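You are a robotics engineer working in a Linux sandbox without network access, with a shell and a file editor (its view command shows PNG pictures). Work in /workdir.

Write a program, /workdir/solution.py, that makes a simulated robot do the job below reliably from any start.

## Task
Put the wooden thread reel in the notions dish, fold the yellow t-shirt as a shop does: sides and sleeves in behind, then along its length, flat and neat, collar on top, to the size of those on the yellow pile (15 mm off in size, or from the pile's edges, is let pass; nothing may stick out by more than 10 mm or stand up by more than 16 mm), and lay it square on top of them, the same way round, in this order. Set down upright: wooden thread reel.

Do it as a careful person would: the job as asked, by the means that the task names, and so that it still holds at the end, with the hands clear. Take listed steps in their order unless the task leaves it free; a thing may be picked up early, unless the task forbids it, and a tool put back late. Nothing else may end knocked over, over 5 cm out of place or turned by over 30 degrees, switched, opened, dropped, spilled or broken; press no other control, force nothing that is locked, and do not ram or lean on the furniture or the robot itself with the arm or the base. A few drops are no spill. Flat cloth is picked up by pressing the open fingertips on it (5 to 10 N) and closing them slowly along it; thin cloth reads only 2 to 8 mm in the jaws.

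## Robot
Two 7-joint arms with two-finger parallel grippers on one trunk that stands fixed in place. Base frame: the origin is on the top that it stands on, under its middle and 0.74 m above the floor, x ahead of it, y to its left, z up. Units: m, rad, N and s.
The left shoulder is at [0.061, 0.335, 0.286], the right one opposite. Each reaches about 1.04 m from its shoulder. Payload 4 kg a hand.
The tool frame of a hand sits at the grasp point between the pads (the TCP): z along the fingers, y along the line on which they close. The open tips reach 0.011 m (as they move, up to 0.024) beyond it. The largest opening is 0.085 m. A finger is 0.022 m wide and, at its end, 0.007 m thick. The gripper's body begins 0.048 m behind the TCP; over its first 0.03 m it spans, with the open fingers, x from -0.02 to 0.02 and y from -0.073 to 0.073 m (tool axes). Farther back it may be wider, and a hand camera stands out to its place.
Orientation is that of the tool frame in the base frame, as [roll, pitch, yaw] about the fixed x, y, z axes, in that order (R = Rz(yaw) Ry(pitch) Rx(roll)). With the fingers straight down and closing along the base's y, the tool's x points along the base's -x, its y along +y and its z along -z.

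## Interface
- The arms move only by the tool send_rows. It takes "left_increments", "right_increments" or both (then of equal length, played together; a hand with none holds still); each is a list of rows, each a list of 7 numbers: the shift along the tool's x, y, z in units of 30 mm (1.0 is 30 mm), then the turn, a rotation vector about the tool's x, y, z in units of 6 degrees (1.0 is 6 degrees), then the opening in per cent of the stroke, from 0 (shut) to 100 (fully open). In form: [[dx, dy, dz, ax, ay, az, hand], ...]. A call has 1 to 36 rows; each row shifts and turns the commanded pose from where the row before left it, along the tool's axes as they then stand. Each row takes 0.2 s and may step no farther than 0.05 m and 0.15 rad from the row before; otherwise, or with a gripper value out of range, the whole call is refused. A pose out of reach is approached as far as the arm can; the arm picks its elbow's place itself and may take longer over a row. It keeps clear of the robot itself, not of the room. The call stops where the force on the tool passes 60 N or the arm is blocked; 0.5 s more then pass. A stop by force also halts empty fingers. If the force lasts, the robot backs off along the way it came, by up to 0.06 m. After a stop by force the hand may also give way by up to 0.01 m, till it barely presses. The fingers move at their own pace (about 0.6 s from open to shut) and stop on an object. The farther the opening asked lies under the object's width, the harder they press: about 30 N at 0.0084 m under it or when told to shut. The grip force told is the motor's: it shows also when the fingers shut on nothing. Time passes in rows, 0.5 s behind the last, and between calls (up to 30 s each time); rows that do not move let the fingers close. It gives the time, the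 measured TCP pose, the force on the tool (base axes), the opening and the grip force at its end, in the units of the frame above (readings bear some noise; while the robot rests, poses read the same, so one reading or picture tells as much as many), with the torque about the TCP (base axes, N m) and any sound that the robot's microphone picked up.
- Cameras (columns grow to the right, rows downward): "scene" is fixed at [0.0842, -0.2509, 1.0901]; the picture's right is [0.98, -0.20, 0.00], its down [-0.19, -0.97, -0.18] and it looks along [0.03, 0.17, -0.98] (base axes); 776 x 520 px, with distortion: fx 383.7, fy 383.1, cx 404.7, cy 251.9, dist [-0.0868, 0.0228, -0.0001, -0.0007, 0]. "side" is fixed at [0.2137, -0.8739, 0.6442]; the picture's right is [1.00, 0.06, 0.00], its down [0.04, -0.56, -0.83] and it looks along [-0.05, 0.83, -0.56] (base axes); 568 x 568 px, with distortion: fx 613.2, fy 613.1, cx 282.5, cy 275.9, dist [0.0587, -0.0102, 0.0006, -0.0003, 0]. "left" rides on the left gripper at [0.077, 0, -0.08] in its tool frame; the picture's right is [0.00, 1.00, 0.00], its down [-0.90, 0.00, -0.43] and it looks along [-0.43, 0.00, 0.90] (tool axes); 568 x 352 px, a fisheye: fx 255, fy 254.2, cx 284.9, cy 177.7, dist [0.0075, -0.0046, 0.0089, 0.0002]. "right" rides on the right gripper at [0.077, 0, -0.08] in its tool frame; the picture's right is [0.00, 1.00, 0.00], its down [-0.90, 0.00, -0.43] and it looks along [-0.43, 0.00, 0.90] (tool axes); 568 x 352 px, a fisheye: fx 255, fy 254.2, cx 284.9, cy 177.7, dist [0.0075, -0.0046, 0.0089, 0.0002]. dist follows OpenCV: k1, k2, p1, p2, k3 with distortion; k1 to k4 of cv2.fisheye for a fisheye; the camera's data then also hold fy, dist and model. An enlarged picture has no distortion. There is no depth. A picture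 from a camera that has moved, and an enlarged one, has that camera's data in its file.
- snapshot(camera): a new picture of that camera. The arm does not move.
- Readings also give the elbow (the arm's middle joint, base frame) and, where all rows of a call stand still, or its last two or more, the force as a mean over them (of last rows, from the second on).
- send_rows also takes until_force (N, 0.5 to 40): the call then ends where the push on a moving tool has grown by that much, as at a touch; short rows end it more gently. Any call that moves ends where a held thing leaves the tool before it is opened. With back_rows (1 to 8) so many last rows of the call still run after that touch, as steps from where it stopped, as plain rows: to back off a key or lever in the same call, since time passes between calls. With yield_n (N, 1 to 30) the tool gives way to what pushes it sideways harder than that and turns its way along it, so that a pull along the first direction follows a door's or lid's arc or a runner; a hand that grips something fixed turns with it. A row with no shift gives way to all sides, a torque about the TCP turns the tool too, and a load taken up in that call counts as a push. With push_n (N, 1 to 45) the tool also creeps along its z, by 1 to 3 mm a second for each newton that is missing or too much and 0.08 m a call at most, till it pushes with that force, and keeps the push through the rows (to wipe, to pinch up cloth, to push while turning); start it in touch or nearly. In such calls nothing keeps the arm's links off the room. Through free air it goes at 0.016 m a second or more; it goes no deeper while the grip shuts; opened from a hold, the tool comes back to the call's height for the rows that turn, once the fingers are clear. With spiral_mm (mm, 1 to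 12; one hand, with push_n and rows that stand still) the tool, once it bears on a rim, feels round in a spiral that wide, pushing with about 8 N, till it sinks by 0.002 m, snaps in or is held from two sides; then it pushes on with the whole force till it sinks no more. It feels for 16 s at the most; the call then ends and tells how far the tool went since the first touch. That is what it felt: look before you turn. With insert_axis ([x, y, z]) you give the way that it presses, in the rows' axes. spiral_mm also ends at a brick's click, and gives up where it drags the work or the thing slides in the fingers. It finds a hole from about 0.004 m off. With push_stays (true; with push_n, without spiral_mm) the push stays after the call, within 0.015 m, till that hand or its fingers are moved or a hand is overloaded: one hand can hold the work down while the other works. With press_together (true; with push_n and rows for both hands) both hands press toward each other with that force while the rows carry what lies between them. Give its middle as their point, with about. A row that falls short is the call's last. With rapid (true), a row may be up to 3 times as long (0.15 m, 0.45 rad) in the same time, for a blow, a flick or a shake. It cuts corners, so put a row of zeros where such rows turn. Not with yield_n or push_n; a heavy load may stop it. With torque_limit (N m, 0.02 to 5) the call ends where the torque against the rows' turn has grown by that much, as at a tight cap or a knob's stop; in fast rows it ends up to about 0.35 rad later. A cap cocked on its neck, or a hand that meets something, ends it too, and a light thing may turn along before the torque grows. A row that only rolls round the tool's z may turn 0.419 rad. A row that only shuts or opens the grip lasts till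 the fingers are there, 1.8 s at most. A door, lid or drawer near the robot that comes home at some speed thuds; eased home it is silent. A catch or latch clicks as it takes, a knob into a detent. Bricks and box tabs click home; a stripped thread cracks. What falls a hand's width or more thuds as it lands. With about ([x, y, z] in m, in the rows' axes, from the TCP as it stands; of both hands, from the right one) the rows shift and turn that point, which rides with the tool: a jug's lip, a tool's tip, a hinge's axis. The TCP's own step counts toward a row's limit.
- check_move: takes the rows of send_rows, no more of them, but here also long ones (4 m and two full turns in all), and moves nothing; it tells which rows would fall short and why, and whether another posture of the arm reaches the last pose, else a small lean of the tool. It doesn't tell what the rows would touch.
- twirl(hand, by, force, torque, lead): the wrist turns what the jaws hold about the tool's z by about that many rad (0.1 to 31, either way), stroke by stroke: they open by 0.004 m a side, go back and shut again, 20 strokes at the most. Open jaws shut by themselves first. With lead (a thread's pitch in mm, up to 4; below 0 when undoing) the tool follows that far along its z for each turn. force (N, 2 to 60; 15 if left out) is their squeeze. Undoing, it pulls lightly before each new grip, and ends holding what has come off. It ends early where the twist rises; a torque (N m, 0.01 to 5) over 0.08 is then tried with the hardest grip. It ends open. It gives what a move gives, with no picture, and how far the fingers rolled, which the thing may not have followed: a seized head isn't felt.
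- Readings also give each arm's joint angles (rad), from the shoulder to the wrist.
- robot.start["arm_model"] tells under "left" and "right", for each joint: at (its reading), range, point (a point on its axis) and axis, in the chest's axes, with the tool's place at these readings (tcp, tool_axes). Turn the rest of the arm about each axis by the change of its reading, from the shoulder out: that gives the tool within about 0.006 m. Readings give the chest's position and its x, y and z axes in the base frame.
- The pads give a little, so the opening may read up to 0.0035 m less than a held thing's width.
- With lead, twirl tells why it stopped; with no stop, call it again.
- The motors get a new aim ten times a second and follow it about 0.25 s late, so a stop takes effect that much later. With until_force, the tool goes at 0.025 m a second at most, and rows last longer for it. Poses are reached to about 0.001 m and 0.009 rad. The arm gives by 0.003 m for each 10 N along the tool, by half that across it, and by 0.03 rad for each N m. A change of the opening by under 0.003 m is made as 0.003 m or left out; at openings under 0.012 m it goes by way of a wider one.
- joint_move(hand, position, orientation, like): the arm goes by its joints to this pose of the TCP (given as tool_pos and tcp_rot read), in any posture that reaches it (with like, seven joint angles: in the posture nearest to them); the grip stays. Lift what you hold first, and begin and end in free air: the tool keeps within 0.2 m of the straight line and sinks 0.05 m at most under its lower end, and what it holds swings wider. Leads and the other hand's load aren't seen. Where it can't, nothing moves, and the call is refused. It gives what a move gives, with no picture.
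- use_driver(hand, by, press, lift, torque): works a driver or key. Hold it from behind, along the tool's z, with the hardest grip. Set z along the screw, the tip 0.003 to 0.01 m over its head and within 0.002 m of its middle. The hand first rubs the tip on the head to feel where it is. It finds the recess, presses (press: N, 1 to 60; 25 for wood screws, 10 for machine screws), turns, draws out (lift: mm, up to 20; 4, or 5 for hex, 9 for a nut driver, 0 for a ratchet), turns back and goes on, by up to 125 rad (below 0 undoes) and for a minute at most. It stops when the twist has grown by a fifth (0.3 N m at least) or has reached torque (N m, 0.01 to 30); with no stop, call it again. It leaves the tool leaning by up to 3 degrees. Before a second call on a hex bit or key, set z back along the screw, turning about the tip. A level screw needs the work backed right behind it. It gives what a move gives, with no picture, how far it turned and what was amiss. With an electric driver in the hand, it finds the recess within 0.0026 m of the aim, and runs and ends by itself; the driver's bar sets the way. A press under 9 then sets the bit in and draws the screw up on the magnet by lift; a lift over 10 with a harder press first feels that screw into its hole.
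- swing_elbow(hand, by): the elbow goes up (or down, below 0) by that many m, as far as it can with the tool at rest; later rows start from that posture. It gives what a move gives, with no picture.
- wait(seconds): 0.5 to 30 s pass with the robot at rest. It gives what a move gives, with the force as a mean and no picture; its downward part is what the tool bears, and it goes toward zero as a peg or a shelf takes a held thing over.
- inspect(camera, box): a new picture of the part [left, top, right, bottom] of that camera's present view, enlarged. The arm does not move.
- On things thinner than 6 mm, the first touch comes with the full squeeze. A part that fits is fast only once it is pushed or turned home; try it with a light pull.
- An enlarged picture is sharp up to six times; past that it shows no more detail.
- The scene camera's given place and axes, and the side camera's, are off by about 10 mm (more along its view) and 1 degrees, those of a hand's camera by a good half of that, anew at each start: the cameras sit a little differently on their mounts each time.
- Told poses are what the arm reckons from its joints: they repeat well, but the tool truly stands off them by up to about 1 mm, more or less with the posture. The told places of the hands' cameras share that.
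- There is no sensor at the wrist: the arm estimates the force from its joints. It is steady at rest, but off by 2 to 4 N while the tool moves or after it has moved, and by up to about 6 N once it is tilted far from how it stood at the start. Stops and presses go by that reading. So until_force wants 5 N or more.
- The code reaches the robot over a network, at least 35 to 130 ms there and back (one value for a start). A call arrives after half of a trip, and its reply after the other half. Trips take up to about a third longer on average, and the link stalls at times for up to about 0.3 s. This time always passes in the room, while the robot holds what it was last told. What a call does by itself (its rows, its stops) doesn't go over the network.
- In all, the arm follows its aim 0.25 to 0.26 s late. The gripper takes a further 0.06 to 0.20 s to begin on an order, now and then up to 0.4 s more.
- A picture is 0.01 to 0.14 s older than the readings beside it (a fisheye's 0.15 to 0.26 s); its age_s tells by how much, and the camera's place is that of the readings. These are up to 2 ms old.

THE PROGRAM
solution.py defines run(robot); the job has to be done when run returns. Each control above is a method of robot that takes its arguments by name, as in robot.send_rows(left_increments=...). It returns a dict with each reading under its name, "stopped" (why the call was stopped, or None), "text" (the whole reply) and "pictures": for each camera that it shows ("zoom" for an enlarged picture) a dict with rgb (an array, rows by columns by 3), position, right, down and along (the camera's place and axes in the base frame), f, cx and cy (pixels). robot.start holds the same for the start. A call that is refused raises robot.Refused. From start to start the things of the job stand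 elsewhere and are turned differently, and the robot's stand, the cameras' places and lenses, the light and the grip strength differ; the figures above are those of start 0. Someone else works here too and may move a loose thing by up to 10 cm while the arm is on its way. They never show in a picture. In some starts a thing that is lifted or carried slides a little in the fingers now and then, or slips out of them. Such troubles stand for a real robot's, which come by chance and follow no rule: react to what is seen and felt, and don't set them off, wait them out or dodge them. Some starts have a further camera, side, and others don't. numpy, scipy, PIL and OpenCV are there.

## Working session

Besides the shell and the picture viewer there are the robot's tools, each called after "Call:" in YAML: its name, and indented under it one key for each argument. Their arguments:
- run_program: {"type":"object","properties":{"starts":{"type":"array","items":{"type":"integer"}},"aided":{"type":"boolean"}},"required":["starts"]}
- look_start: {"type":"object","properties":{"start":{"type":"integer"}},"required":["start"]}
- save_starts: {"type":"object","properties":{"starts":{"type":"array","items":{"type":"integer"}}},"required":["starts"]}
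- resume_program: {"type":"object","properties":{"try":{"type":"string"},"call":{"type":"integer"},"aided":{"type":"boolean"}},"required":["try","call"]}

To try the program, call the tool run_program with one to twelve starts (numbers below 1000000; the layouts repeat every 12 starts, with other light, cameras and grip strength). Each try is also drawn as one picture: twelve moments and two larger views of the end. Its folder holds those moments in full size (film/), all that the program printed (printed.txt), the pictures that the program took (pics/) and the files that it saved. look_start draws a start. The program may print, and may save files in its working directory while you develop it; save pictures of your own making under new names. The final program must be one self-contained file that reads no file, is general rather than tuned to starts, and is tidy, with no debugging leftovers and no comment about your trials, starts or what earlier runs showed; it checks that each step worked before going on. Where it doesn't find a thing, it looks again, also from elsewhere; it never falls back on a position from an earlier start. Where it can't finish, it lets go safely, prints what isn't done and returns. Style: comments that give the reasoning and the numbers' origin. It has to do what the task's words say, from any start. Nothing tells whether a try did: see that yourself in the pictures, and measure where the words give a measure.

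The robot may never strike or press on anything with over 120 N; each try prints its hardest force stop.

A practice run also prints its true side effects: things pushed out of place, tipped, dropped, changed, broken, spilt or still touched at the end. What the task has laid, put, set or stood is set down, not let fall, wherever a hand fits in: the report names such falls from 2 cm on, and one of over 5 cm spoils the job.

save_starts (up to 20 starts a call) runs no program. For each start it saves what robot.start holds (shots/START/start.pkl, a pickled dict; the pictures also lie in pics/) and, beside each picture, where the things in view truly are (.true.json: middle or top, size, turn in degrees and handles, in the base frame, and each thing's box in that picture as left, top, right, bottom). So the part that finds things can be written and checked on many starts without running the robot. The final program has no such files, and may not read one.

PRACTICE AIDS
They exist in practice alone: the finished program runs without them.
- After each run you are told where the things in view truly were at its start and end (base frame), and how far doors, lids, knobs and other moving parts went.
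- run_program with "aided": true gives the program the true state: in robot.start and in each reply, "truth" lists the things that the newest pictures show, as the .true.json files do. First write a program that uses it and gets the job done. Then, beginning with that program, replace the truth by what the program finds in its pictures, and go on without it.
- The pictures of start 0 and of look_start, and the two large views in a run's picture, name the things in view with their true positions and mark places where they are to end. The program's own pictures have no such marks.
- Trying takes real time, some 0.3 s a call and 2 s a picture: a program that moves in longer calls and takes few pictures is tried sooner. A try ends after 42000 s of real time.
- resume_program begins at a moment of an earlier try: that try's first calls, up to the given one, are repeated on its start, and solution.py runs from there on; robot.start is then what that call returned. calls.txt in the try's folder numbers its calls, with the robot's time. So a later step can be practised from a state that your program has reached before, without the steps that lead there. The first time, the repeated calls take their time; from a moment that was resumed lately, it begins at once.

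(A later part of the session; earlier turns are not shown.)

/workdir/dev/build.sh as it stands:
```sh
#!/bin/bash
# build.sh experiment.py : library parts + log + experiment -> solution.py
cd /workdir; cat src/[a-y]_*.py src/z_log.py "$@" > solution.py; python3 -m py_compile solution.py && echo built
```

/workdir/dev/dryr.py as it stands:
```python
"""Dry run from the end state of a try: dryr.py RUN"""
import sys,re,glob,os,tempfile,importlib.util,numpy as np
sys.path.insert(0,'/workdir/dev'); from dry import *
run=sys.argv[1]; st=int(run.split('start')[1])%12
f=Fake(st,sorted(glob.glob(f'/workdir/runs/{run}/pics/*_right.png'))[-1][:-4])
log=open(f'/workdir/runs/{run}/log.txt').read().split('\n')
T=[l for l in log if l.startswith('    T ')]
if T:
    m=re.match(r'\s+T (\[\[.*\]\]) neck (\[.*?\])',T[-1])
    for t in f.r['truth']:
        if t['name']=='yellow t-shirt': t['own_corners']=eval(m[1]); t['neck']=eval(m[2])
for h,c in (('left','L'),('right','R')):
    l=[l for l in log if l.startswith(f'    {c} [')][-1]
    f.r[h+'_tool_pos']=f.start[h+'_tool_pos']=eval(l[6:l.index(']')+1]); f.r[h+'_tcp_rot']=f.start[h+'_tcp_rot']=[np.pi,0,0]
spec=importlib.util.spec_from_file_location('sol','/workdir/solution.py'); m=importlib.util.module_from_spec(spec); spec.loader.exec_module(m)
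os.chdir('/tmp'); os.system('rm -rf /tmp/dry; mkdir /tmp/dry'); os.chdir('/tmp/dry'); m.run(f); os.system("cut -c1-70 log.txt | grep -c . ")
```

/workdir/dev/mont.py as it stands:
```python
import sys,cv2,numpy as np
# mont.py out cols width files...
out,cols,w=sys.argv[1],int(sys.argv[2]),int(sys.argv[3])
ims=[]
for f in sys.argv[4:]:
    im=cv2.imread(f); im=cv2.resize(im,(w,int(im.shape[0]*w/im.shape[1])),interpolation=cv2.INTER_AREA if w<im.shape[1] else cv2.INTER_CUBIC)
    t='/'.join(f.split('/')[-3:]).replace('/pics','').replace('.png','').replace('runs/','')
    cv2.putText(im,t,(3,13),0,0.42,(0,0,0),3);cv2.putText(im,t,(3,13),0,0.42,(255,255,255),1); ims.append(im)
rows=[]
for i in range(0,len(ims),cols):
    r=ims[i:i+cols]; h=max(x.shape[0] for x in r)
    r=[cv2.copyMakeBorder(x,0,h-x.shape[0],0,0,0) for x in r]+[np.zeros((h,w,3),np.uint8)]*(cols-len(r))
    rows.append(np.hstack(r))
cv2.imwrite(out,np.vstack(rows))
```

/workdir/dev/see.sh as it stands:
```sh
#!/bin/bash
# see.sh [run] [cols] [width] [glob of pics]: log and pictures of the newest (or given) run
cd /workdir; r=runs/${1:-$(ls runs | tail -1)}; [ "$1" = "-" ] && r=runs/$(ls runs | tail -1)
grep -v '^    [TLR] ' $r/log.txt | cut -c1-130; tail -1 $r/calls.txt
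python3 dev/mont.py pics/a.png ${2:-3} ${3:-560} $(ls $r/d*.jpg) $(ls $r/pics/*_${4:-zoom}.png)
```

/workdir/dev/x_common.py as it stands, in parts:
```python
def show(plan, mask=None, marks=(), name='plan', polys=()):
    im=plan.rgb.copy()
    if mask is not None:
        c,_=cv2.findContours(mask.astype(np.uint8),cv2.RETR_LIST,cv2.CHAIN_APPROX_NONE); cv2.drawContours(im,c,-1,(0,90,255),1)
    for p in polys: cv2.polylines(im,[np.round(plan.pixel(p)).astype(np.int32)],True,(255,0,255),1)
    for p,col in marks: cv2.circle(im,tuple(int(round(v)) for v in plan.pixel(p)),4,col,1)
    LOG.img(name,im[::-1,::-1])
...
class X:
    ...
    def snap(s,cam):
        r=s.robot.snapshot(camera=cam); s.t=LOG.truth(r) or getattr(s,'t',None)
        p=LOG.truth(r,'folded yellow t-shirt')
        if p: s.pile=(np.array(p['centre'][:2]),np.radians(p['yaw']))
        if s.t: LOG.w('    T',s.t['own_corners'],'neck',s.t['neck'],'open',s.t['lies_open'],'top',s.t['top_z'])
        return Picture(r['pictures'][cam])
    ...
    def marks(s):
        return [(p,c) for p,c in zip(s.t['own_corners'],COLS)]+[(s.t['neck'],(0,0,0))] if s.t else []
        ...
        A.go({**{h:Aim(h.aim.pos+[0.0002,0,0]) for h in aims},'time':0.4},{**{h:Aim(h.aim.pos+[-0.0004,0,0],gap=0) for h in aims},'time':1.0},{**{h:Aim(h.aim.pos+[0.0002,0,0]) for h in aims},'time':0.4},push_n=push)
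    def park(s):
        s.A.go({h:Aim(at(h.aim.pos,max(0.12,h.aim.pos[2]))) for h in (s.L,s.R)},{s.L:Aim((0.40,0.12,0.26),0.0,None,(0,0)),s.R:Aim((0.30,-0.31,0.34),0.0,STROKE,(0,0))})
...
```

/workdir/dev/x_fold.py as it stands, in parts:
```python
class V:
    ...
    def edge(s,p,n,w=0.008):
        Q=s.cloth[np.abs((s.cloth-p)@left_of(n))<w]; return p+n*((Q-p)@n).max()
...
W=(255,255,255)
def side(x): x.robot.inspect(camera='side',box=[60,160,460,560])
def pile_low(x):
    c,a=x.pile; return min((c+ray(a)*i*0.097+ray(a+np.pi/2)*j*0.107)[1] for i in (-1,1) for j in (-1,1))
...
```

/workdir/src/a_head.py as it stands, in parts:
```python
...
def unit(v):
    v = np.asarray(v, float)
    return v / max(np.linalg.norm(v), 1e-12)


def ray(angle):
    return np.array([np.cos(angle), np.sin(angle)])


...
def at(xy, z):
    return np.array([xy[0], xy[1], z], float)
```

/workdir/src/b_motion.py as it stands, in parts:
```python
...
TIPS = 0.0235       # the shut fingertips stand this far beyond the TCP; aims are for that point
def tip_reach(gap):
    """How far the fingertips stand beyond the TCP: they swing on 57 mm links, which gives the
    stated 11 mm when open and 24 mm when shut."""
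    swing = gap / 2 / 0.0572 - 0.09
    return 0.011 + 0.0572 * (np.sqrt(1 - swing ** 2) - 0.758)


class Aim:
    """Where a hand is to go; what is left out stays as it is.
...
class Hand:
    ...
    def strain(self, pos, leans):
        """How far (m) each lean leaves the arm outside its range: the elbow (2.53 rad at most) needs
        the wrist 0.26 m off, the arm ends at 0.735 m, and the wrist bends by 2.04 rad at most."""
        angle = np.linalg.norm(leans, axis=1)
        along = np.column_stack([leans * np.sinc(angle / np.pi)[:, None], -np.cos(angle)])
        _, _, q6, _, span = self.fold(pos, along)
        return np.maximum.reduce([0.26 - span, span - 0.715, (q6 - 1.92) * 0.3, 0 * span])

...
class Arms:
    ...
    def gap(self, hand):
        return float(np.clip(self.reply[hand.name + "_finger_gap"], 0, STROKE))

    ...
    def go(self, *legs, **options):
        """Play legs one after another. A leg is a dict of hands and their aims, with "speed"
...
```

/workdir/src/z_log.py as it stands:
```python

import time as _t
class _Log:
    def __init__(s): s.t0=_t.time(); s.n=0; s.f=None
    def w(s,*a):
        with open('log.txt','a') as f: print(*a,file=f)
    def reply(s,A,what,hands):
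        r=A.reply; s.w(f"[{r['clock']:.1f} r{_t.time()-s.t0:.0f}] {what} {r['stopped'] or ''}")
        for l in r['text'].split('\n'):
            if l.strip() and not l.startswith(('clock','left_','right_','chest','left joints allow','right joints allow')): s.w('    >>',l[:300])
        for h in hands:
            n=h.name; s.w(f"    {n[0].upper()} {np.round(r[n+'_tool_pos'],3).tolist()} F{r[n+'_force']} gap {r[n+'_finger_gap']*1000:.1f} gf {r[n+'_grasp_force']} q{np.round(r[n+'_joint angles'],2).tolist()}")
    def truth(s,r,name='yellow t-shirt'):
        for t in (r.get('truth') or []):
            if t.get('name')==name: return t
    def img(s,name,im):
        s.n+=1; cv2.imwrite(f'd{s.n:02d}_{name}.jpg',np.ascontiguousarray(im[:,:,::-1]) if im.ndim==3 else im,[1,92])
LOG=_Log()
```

View /workdir/pics/a.png

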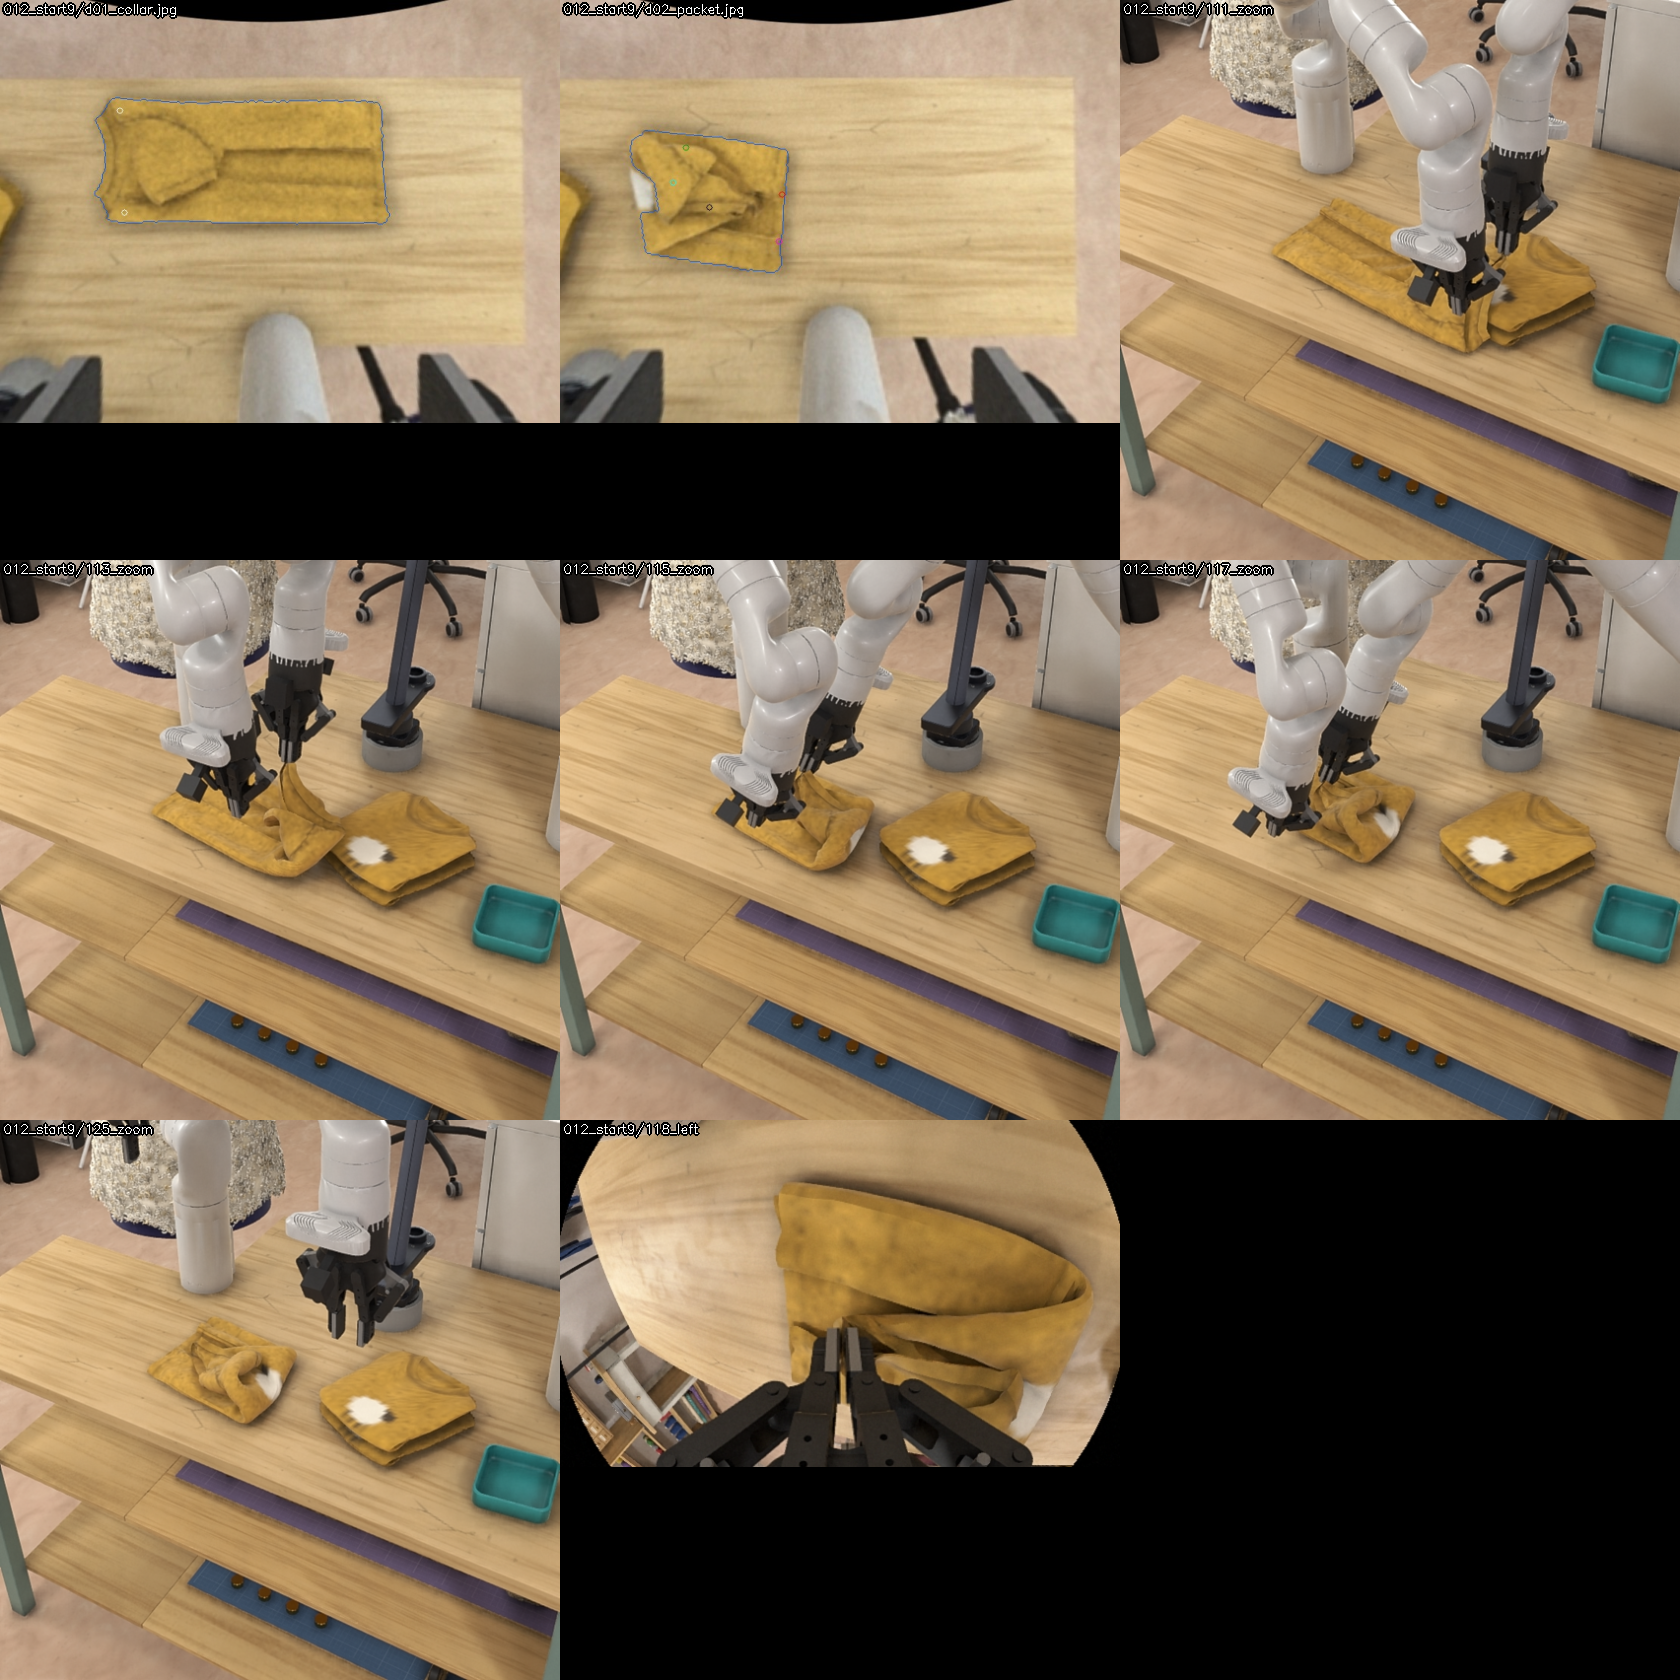

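```bash
cd /workdir; python3 - <<'E'
s=open('dev/x_common.py').read()
s=s.replace("    def park(s):","""    def pinch2(s,aims,gap=0.045,press=0.0022,over=0.06,z=0.0,shut=1.0):
        A=s.A
        def low(a,dz,g):
            lam=np.linalg.norm(a.lean); return at(a.pos,z+dz+(tip_reach(g)-TIPS)*np.cos(lam)+0.011*np.sin(lam))
        A.go({h:Aim(at(a.pos,z+over),a.heading,gap,a.lean) for h,a in aims.items()},
             {h:Aim(low(a,0.02,gap)) for h,a in aims.items()},
             {**{h:Aim(low(a,-press,gap)) for h,a in aims.items()},'speed':0.04})
        A.go({**{h:Aim(low(a,-press,0.01),gap=0) for h,a in aims.items()},'time':shut})
    def park(s):""")
open('dev/x_common.py','w').write(s)
E
cat > dev/e10.py <<'E'
def run(robot):
    x=X(robot); A,L,R=x.A,x.L,x.R
    v=V(x,0.008,0.001); n=np.array([0,1.0]); bite=0.024; gap=0.038
    xs={L:0.243,R:0.366}; hem=v.edge(np.array([0.305,-0.3]),-n,0.05)[1]
    p={h:v.edge(np.array([xs[h],-0.2]),n,0.004)-n*bite for h in xs}
    show(v.plan,v.m,[(q,W) for q in p.values()],'collar')
    A.go({L:Aim((0.24,-0.02,0.2),-np.pi/2),R:Aim((0.40,-0.2,0.2))},{L:Aim((0.238,-0.08,0.12),-np.pi,gap,(0.05,0))})
    x.pinch2({L:Aim(at(p[L]+n*gap/2,0),-np.pi,None,np.array([0.05,0])),R:Aim(at(p[R]+n*gap/2,0),0.0,None,np.array([-0.05,0]))},gap); LOG.w('gaps',A.gap(L),A.gap(R))
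    if min(A.gap(L),A.gap(R))<0.001: side(x); x.snap('left'); x.snap('right'); return
    length=p[L][1]-hem; crease=pile_low(x)-0.03; hem2=crease-0.18; top=hem2+length-0.02
    def both(y,z,speed=0.15,**k): return {L:Aim((xs[L],y,z),**k),R:Aim((xs[R],y,z),**k),'speed':speed}
    leg=both(crease-0.02,0.085); leg[L].lean=(0.15,0); leg[R].lean=(-0.15,0)
    A.go(both(p[L][1],0.03),leg,both(top,0.085)); side(x)
    A.go(both(top-0.05,0.125),both(top-0.15,0.12)); side(x)
    leg=both(hem2+0.10,0.075); leg[L].lean=(0.1,-0.35); leg[R].lean=(-0.15,-0.35)
    A.go(leg); side(x)
    A.go(both(hem2+0.025,0.028)); side(x)
    A.go({**both(hem2+0.021,0.028,gap=0.025),'time':0.6},both(hem2-0.005,0.026,0.08),both(hem2-0.005,0.09))
    A.go({L:Aim((0.26,-0.05,0.2),-np.pi/2)}); x.park()
    v=V(x,0.02,0.001); show(v.plan,v.m,x.marks(),'packet'); side(x)
    print(x.t['top_z'],x.t['corners'])
E
dev/build.sh dev/x_common.py dev/x_fold.py dev/e10.py && python3 dev/dryr.py 011_start9
```

```text
built
32
0.093 [[0.18, -0.164, 0.017], [0.291, -0.264, 0.003], [0.389, -0.16, 0.005], [0.259, -0.081, 0.009]]
```

Call:
resume_program:
  try: "011_start9"
  call: 75
  aided: true

```text
start 9: the program ran to its end; ended at 233 s after 17 calls; force stops 0; side effects: none; picture: runs/013_start9/film.png
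truly, at the start (base frame, m): wooden thread reel middle [0.174, 0.385, 0.025], turned 64.0 degrees; notions dish top [0.284, 0.309, 0.004], turned 98.0 degrees; yellow t-shirt middle [0.271, -0.165, 0.029], its own corners (two of the hem, then the upper outer ends) [[0.334, -0.159, 0.002], [0.297, -0.215, 0.002], [0.254, -0.25, 0.004], [0.255, -0.133, 0.001]], the middle of its top edge [0.246, -0.222, 0.027], 21% lying open; folded yellow t-shirt middle [0.214, 0.108, 0.03], turned 67.0 degrees; folded yellow t-shirt middle [0.227, 0.113, 0.01], turned 64.0 degrees
truly, at the end (base frame, m): wooden thread reel middle [0.174, 0.385, 0.025], turned 64.0 degrees; notions dish top [0.284, 0.309, 0.004], turned 98.0 degrees; yellow t-shirt middle [0.307, -0.145, 0.015], its own corners (two of the hem, then the upper outer ends) [[0.313, -0.251, 0.011], [0.256, -0.249, 0.018], [0.362, -0.158, 0.016], [0.302, -0.088, 0.005]], the middle of its top edge [0.321, -0.234, 0.016], 28% lying open; folded yellow t-shirt middle [0.214, 0.108, 0.03], turned 67.0 degrees; folded yellow t-shirt middle [0.227, 0.113, 0.01], turned 64.0 degrees; notions dish middle [0.284, 0.309, 0.014], turned 98.0 degrees
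0.055 [[0.207, -0.247, 0.009], [0.371, -0.255, 0.002], [0.385, -0.079, 0.033], [0.228, -0.068, 0.01]]
```

```bash
cd /workdir; dev/see.sh - 4 420; sed -n 2,14p runs/$(ls runs | tail -1)/log.txt | cut -c1-100
```

```text
[205.9 r6] go 27 rows {} arrived=True 
[208.0 r13] go 8 rows {} arrived=True 
[215.0 r77] go 5 rows {} arrived=True 
gaps 0.0072 0.0089
[217.8 r101] go 11 rows {} arrived=True 
[220.0 r121] go 7 rows {} arrived=True 
[221.4 r133] go 4 rows {} arrived=True 
[223.4 r152] go 3 rows {} arrived=True 
[225.8 r168] go 8 rows {} arrived=True 
[229.3 r170] go 15 rows {} arrived=True 
[232.4 r173] go 13 rows {} arrived=True 
92 232.7 s inspect
[205.9 r6] go 27 rows {} arrived=True 
    L [0.237, -0.081, 0.143] F[-0.8, 1.3, 1.4] gap 37.6 gf 0.0 q[0.87, 0.55, -0.47, 1.76, 0.37, 0.9,
    R [0.399, -0.2, 0.223] F[0.4, 0.3, -1.8] gap 85.2 gf 0.1 q[-0.32, 0.35, -0.89, 1.87, 0.3, 1.07, 
[208.0 r13] go 8 rows {} arrived=True 
    L [0.242, -0.107, 0.026] F[-1.7, -0.2, 8.1] gap 38.4 gf 1.1 q[0.98, 0.78, -0.34, 1.78, 0.48, 0.6
    R [0.365, -0.093, 0.025] F[-0.5, -0.8, 9.4] gap 38.4 gf 1.2 q[0.25, 0.76, -0.56, 2.0, 0.64, 0.6,
[215.0 r77] go 5 rows {} arrived=True 
    L [0.242, -0.106, 0.028] F[-1.2, -1.9, 11.1] gap 7.2 gf 4.6 q[0.99, 0.78, -0.33, 1.78, 0.49, 0.6
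    R [0.368, -0.095, 0.026] F[-1.3, -1.7, 11.9] gap 8.9 gf 4.6 q[0.23, 0.76, -0.57, 2.0, 0.64, 0.61
gaps 0.0072 0.0089
[217.8 r101] go 11 rows {} arrived=True 
    L [0.239, 0.098, 0.108] F[-1.3, -1.5, 0.0] gap 2.4 gf 35.1 q[0.74, 0.32, -0.38, 2.33, 0.51, 0.52
    R [0.37, 0.095, 0.108] F[-1.2, 0.5, -0.2] gap 2.4 gf 40.8 q[0.52, 0.89, -0.69, 1.37, 0.43, 1.14,
```

View /workdir/pics/a.png

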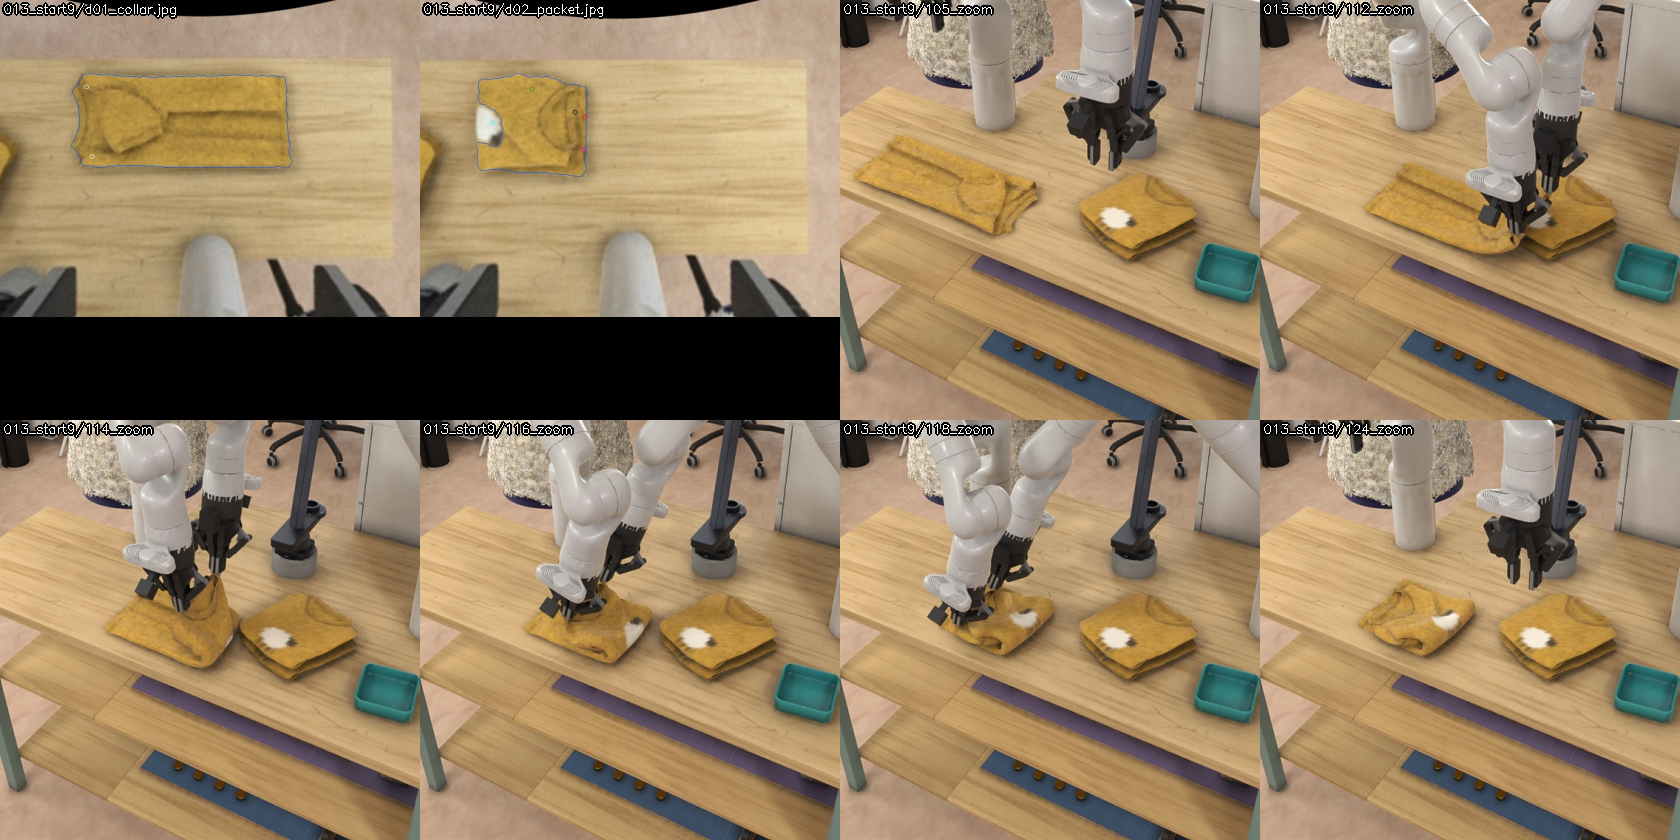

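```bash
cd /workdir; python3 - <<'E'
import cv2,numpy as np
r='runs/013_start9/pics/'
ims=[cv2.resize(cv2.imread(r+f'{n}_zoom.png')[170:400,110:370],None,fx=2,fy=2,interpolation=cv2.INTER_CUBIC) for n in (112,114,116,118,124)]
p=cv2.imread('runs/013_start9/d02_packet.jpg'); print(p.shape)
ims.append(cv2.resize(p[60:348,60:385],(520,460),interpolation=cv2.INTER_CUBIC))
cv2.imwrite('pics/a.png',np.vstack([np.hstack(ims[:3]),np.hstack(ims[3:])]))
E
```

```text
(560, 740, 3)
```

View /workdir/pics/a.png

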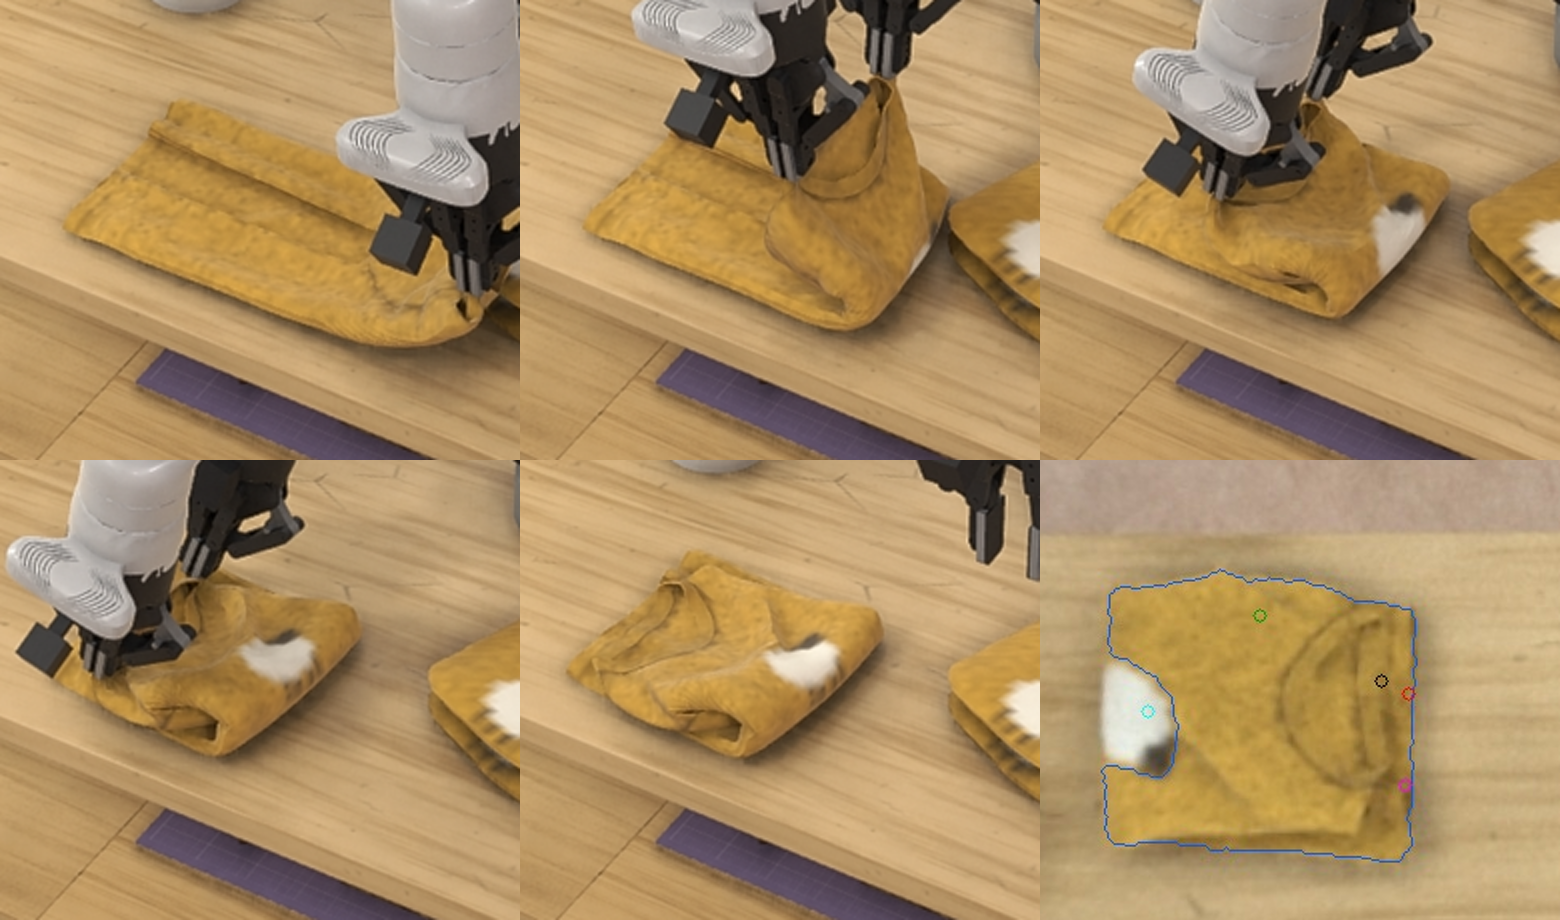

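```bash
cd /workdir
python3 - <<'E'
s=open('dev/x_common.py').read()
s=s.replace("    def park(s):","""    def pinch3(s,aims,outs,gap=0.04,press=0.002,over=0.06,z=0.0,shut=1.0,drift=1.0):
        # aims: where the inner finger bears; outs: way to the outer finger
        A=s.A
        def low(h,dz,g,f):
            a=aims[h]; along=abs(a.lean@ray(a.heading)); lam=np.linalg.norm(a.lean)
            return at(a.pos[:2]+outs[h]*gap/2*(1-f),z+dz+(tip_reach(g)-TIPS)*np.cos(lam)+0.011*np.sin(along))
        A.go({h:Aim(low(h,over,gap,0),a.heading,gap,a.lean) for h,a in aims.items()},
             {h:Aim(low(h,0.025,gap,0)) for h,a in aims.items()},
             {**{h:Aim(low(h,-press,gap,0)) for h,a in aims.items()},'speed':0.045})
        A.go({**{h:Aim(low(h,-press,0.01,drift),gap=0) for h,a in aims.items()},'time':shut})
    def park(s):""")
open('dev/x_common.py','w').write(s)
E
cat > dev/e11.py <<'E'
def run(robot):
    x=X(robot); A,L,R=x.A,x.L,x.R
    v=V(x,0.008,0.001); up=np.array([0,1.0]); n=np.array([1.0,0]); bite=0.022; gap=0.036
    outs={L:n,R:-n}; p={}
    for h,o in outs.items():
        c=v.cloth[(v.cloth@unit(o-up)).argmax()]; p[h]=v.edge(c+up*0.016-o*0.03,o,0.004)-o*bite
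    top=v.cloth[:,1].max()
    show(v.plan,v.m,[(q,W) for q in p.values()],'hem')
    aims={}
    for h in p:
        angles=np.radians(np.arange(-40,41.)); cost=h.strain(at(p[h]+outs[h]*gap/2,0),angles[:,None]*up)*1e3+abs(angles)
        lean=angles[cost.argmin()]*up; aims[h]=Aim(at(p[h]+lean*0.02,0),-np.pi/2,None,lean); LOG.w('lean',lean)
    A.go({L:Aim((0.40,-0.15,0.2),-np.pi/2),R:Aim((0.25,-0.46,0.15),-np.pi/2,gap,aims[R].lean)})
    x.pinch3(aims,outs,gap); LOG.w('gaps',A.gap(L),A.gap(R))
    A.go({h:Aim(at(h.aim.pos,0.03)) for h in p}); side(x)
    if min(A.gap(L),A.gap(R))<0.001: x.snap('left'); x.snap('right'); return
    y0=(p[L][1]+p[R][1])/2; y1=top-0.026; legs=[]
    for th in np.radians([30,60,90,120,150,170]):
        f=(1-np.cos(th))/2
        legs.append({L:Aim((p[L][0]+0.008,y0+(y1-y0)*f,0.03+0.11*np.sin(th)),lean=aims[L].lean*(1-f)+np.array([-0.15,-0.3])*f),
                     R:Aim((p[R][0]-0.008,y0+(y1-y0)*f,0.03+0.11*np.sin(th)),lean=aims[R].lean*(1-f)+np.array([0.1,0.1])*f),'speed':0.18})
    A.go(*legs[:3]); side(x)
    A.go(*legs[3:],{h:Aim((p[h][0]+outs[h][0]*0.008,y1,0.022)) for h in p}); side(x)
    A.go({**{h:Aim(h.aim.pos+[0,0.004,0],gap=0.025) for h in p},'time':0.6},{**{h:Aim(h.aim.pos+[0,0.03,0.0]) for h in p},'speed':0.08},{h:Aim(h.aim.pos+[0,0.03,0.08]) for h in p})
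    x.park()
    v=V(x,0.02,0.001); show(v.plan,v.m,x.marks(),'packet'); side(x)
    print(x.t['top_z'],x.t['corners'])
E
dev/build.sh dev/x_common.py dev/x_fold.py dev/e11.py && python3 dev/dryr.py 011_start9
cat > dev/see.sh <<'E'
#!/bin/bash
# see.sh [run|-] [cols] [width] [crop of zooms: x0 y0 x1 y1]: log and pictures of the newest (or given) run
cd /workdir; r=runs/${1:-$(ls runs | tail -1)}; [ "$1" = "-" ] && r=runs/$(ls runs | tail -1)
grep -v '^    [TLR] ' $r/log.txt | cut -c1-130; tail -1 $r/calls.txt
python3 - $r ${2:-3} ${3:-500} ${4:-90} ${5:-140} ${6:-470} ${7:-440} <<'P'
import sys,glob,cv2,numpy as np,re
r=sys.argv[1]; cols,w,x0,y0,x1,y1=map(int,sys.argv[2:]); h=int(w*(y1-y0)/(x1-x0))
first=int(re.findall(r'FIRST (\d+)',open(r+'/log.txt').read()+' FIRST 0')[0])
z=sorted(glob.glob(r+'/pics/*_zoom.png')); n=open(r+'/log.txt').read().count('ZOOM'); z=z[len(z)-n:]
ims=[cv2.resize(cv2.imread(f)[y0:y1,x0:x1],(w,h),interpolation=cv2.INTER_CUBIC) for f in z]
for f in sorted(glob.glob(r+'/d*.jpg')):
    im=cv2.imread(f); H,W=im.shape[:2]; im=im[int(H*0.1):int(H*0.85),:int(W*0.8)]; s=min(w/im.shape[1],h/im.shape[0]); im=cv2.resize(im,None,fx=s,fy=s,interpolation=cv2.INTER_AREA)
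    ims.append(cv2.copyMakeBorder(im,0,max(0,h-im.shape[0]),0,max(0,w-im.shape[1]),0)[:h,:w])
ims+=[np.zeros_like(ims[0])]*(-len(ims)%cols)
cv2.imwrite('pics/a.png',np.vstack([np.hstack(ims[i:i+cols]) for i in range(0,len(ims),cols)]))
P
E
sed -i "s/^def side(x): /def side(x): LOG.w('    T ZOOM'); /" dev/x_fold.py; dev/build.sh dev/x_common.py dev/x_fold.py dev/e11.py
```

```text
built
29
0.093 [[0.18, -0.164, 0.017], [0.291, -0.264, 0.003], [0.389, -0.16, 0.005], [0.259, -0.081, 0.009]]
built
```

Call:
resume_program:
  try: "011_start9"
  call: 75
  aided: true

```text
start 9: the program ran to its end; ended at 222 s after 14 calls; force stops 0; side effects: none; picture: runs/014_start9/film.png
truly, at the start (base frame, m): wooden thread reel middle [0.174, 0.385, 0.025], turned 64.0 degrees; notions dish top [0.284, 0.309, 0.004], turned 98.0 degrees; yellow t-shirt middle [0.271, -0.165, 0.029], its own corners (two of the hem, then the upper outer ends) [[0.334, -0.159, 0.002], [0.297, -0.215, 0.002], [0.254, -0.25, 0.004], [0.255, -0.133, 0.001]], the middle of its top edge [0.246, -0.222, 0.027], 21% lying open; folded yellow t-shirt middle [0.214, 0.108, 0.03], turned 67.0 degrees; folded yellow t-shirt middle [0.227, 0.113, 0.01], turned 64.0 degrees
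truly, at the end (base frame, m): wooden thread reel middle [0.174, 0.385, 0.025], turned 64.0 degrees; notions dish top [0.284, 0.309, 0.004], turned 98.0 degrees; yellow t-shirt middle [0.306, -0.174, 0.014], its own corners (two of the hem, then the upper outer ends) [[0.333, -0.067, 0.003], [0.278, -0.095, 0.036], [0.364, -0.175, 0.007], [0.259, -0.161, 0.014]], the middle of its top edge [0.32, -0.099, 0.002], 25% lying open; folded yellow t-shirt middle [0.214, 0.108, 0.03], turned 67.0 degrees; folded yellow t-shirt middle [0.227, 0.113, 0.01], turned 64.0 degrees; notions dish middle [0.284, 0.309, 0.014], turned 98.0 degrees
0.055 [[0.224, -0.244, 0.019], [0.376, -0.249, 0.038], [0.378, -0.069, 0.006], [0.226, -0.083, 0.028]]
```

```bash
cd /workdir; dev/see.sh - 3 480 20 120 400 420; grep -B3 gaps runs/$(ls runs | tail -1)/log.txt | cut -c1-100
```

```text
lean [-0.         -0.45378561]
lean [0.        0.2443461]
[203.5 r5] go 14 rows {} arrived=True 
[206.4 r12] go 12 rows {} arrived=True 
[208.0 r28] go 5 rows {} arrived=True 
gaps 0.0012 0.0043
[209.2 r41] go 1 rows {} arrived=True 
[212.2 r67] go 8 rows {} arrived=True 
[215.8 r101] go 9 rows {} arrived=True 
[217.8 r116] go 7 rows {} arrived=True 
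[221.8 r122] go 17 rows {} arrived=True 
89 221.9 s inspect
[208.0 r28] go 5 rows {} arrived=True 
    L [0.365, -0.446, 0.029] F[0.9, -1.2, 3.9] gap 1.2 gf 22.4 q[1.08, 1.31, -0.2, 0.56, -0.0, 0.86,
    R [0.244, -0.454, 0.028] F[-3.9, 0.9, 13.5] gap 4.3 gf 5.0 q[-1.01, 0.59, -0.25, 2.42, -0.09, 0.
gaps 0.0012 0.0043
```

View /workdir/pics/a.png

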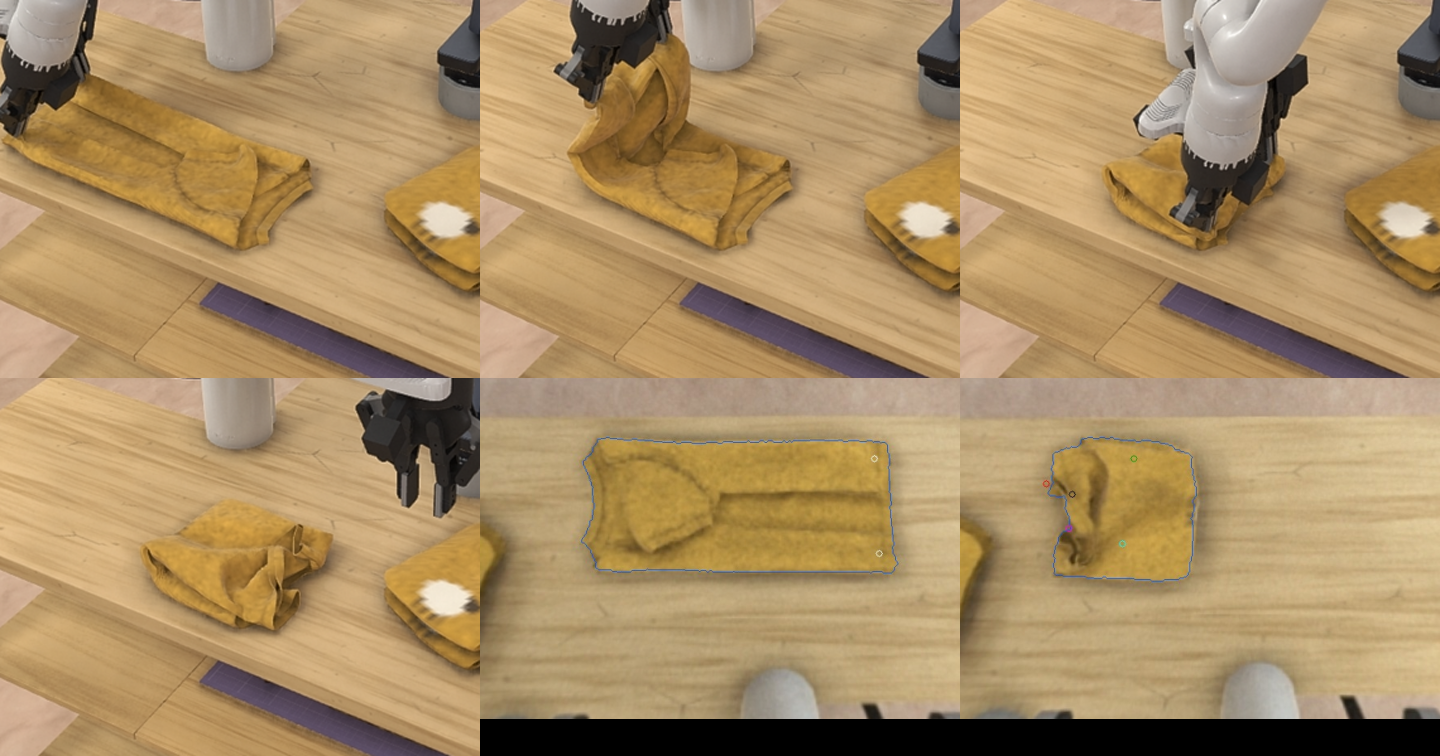

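```bash
cd /workdir; dev/see.sh - 2 700 0 100 330 400 >/dev/null; python3 - <<'E'
import cv2
im=cv2.imread('pics/a.png'); cv2.imwrite('pics/a.png',im[:1272])
E
grep -A2 '^\[' runs/014_start9/log.txt | sed -n 10,22p | cut -c1-110
```

```text
--
[209.2 r41] go 1 rows {} arrived=True 
    L [0.364, -0.445, 0.045] F[-2.7, 0.4, -0.5] gap 1.2 gf 21.4 q[1.08, 1.3, -0.2, 0.53, -0.0, 0.91, 0.48]
    R [0.245, -0.454, 0.052] F[0.5, 1.1, -1.1] gap 3.2 gf 40.8 q[-1.05, 0.51, -0.29, 2.41, -0.08, 0.41, -0.72]
--
[212.2 r67] go 8 rows {} arrived=True 
    L [0.373, -0.273, 0.162] F[-1.3, -0.9, -1.4] gap 1.2 gf 21.0 q[0.84, 0.83, -0.27, 1.17, -0.08, 0.88, 0.61]
    R [0.24, -0.285, 0.163] F[0.5, 0.2, 0.2] gap 3.2 gf 41.1 q[-0.69, -0.04, -0.64, 2.46, -0.26, 0.76, -1.33]
--
[215.8 r101] go 9 rows {} arrived=True 
    L [0.375, -0.106, 0.046] F[-0.9, -1.1, -0.8] gap 0.8 gf 21.2 q[0.54, 0.83, -0.36, 1.65, -0.1, 0.59, 0.88]
    R [0.237, -0.115, 0.046] F[-1.1, 1.1, -0.3] gap 3.2 gf 40.5 q[0.83, 0.46, -0.07, 2.49, 0.46, 0.09, -2.92]
--
```

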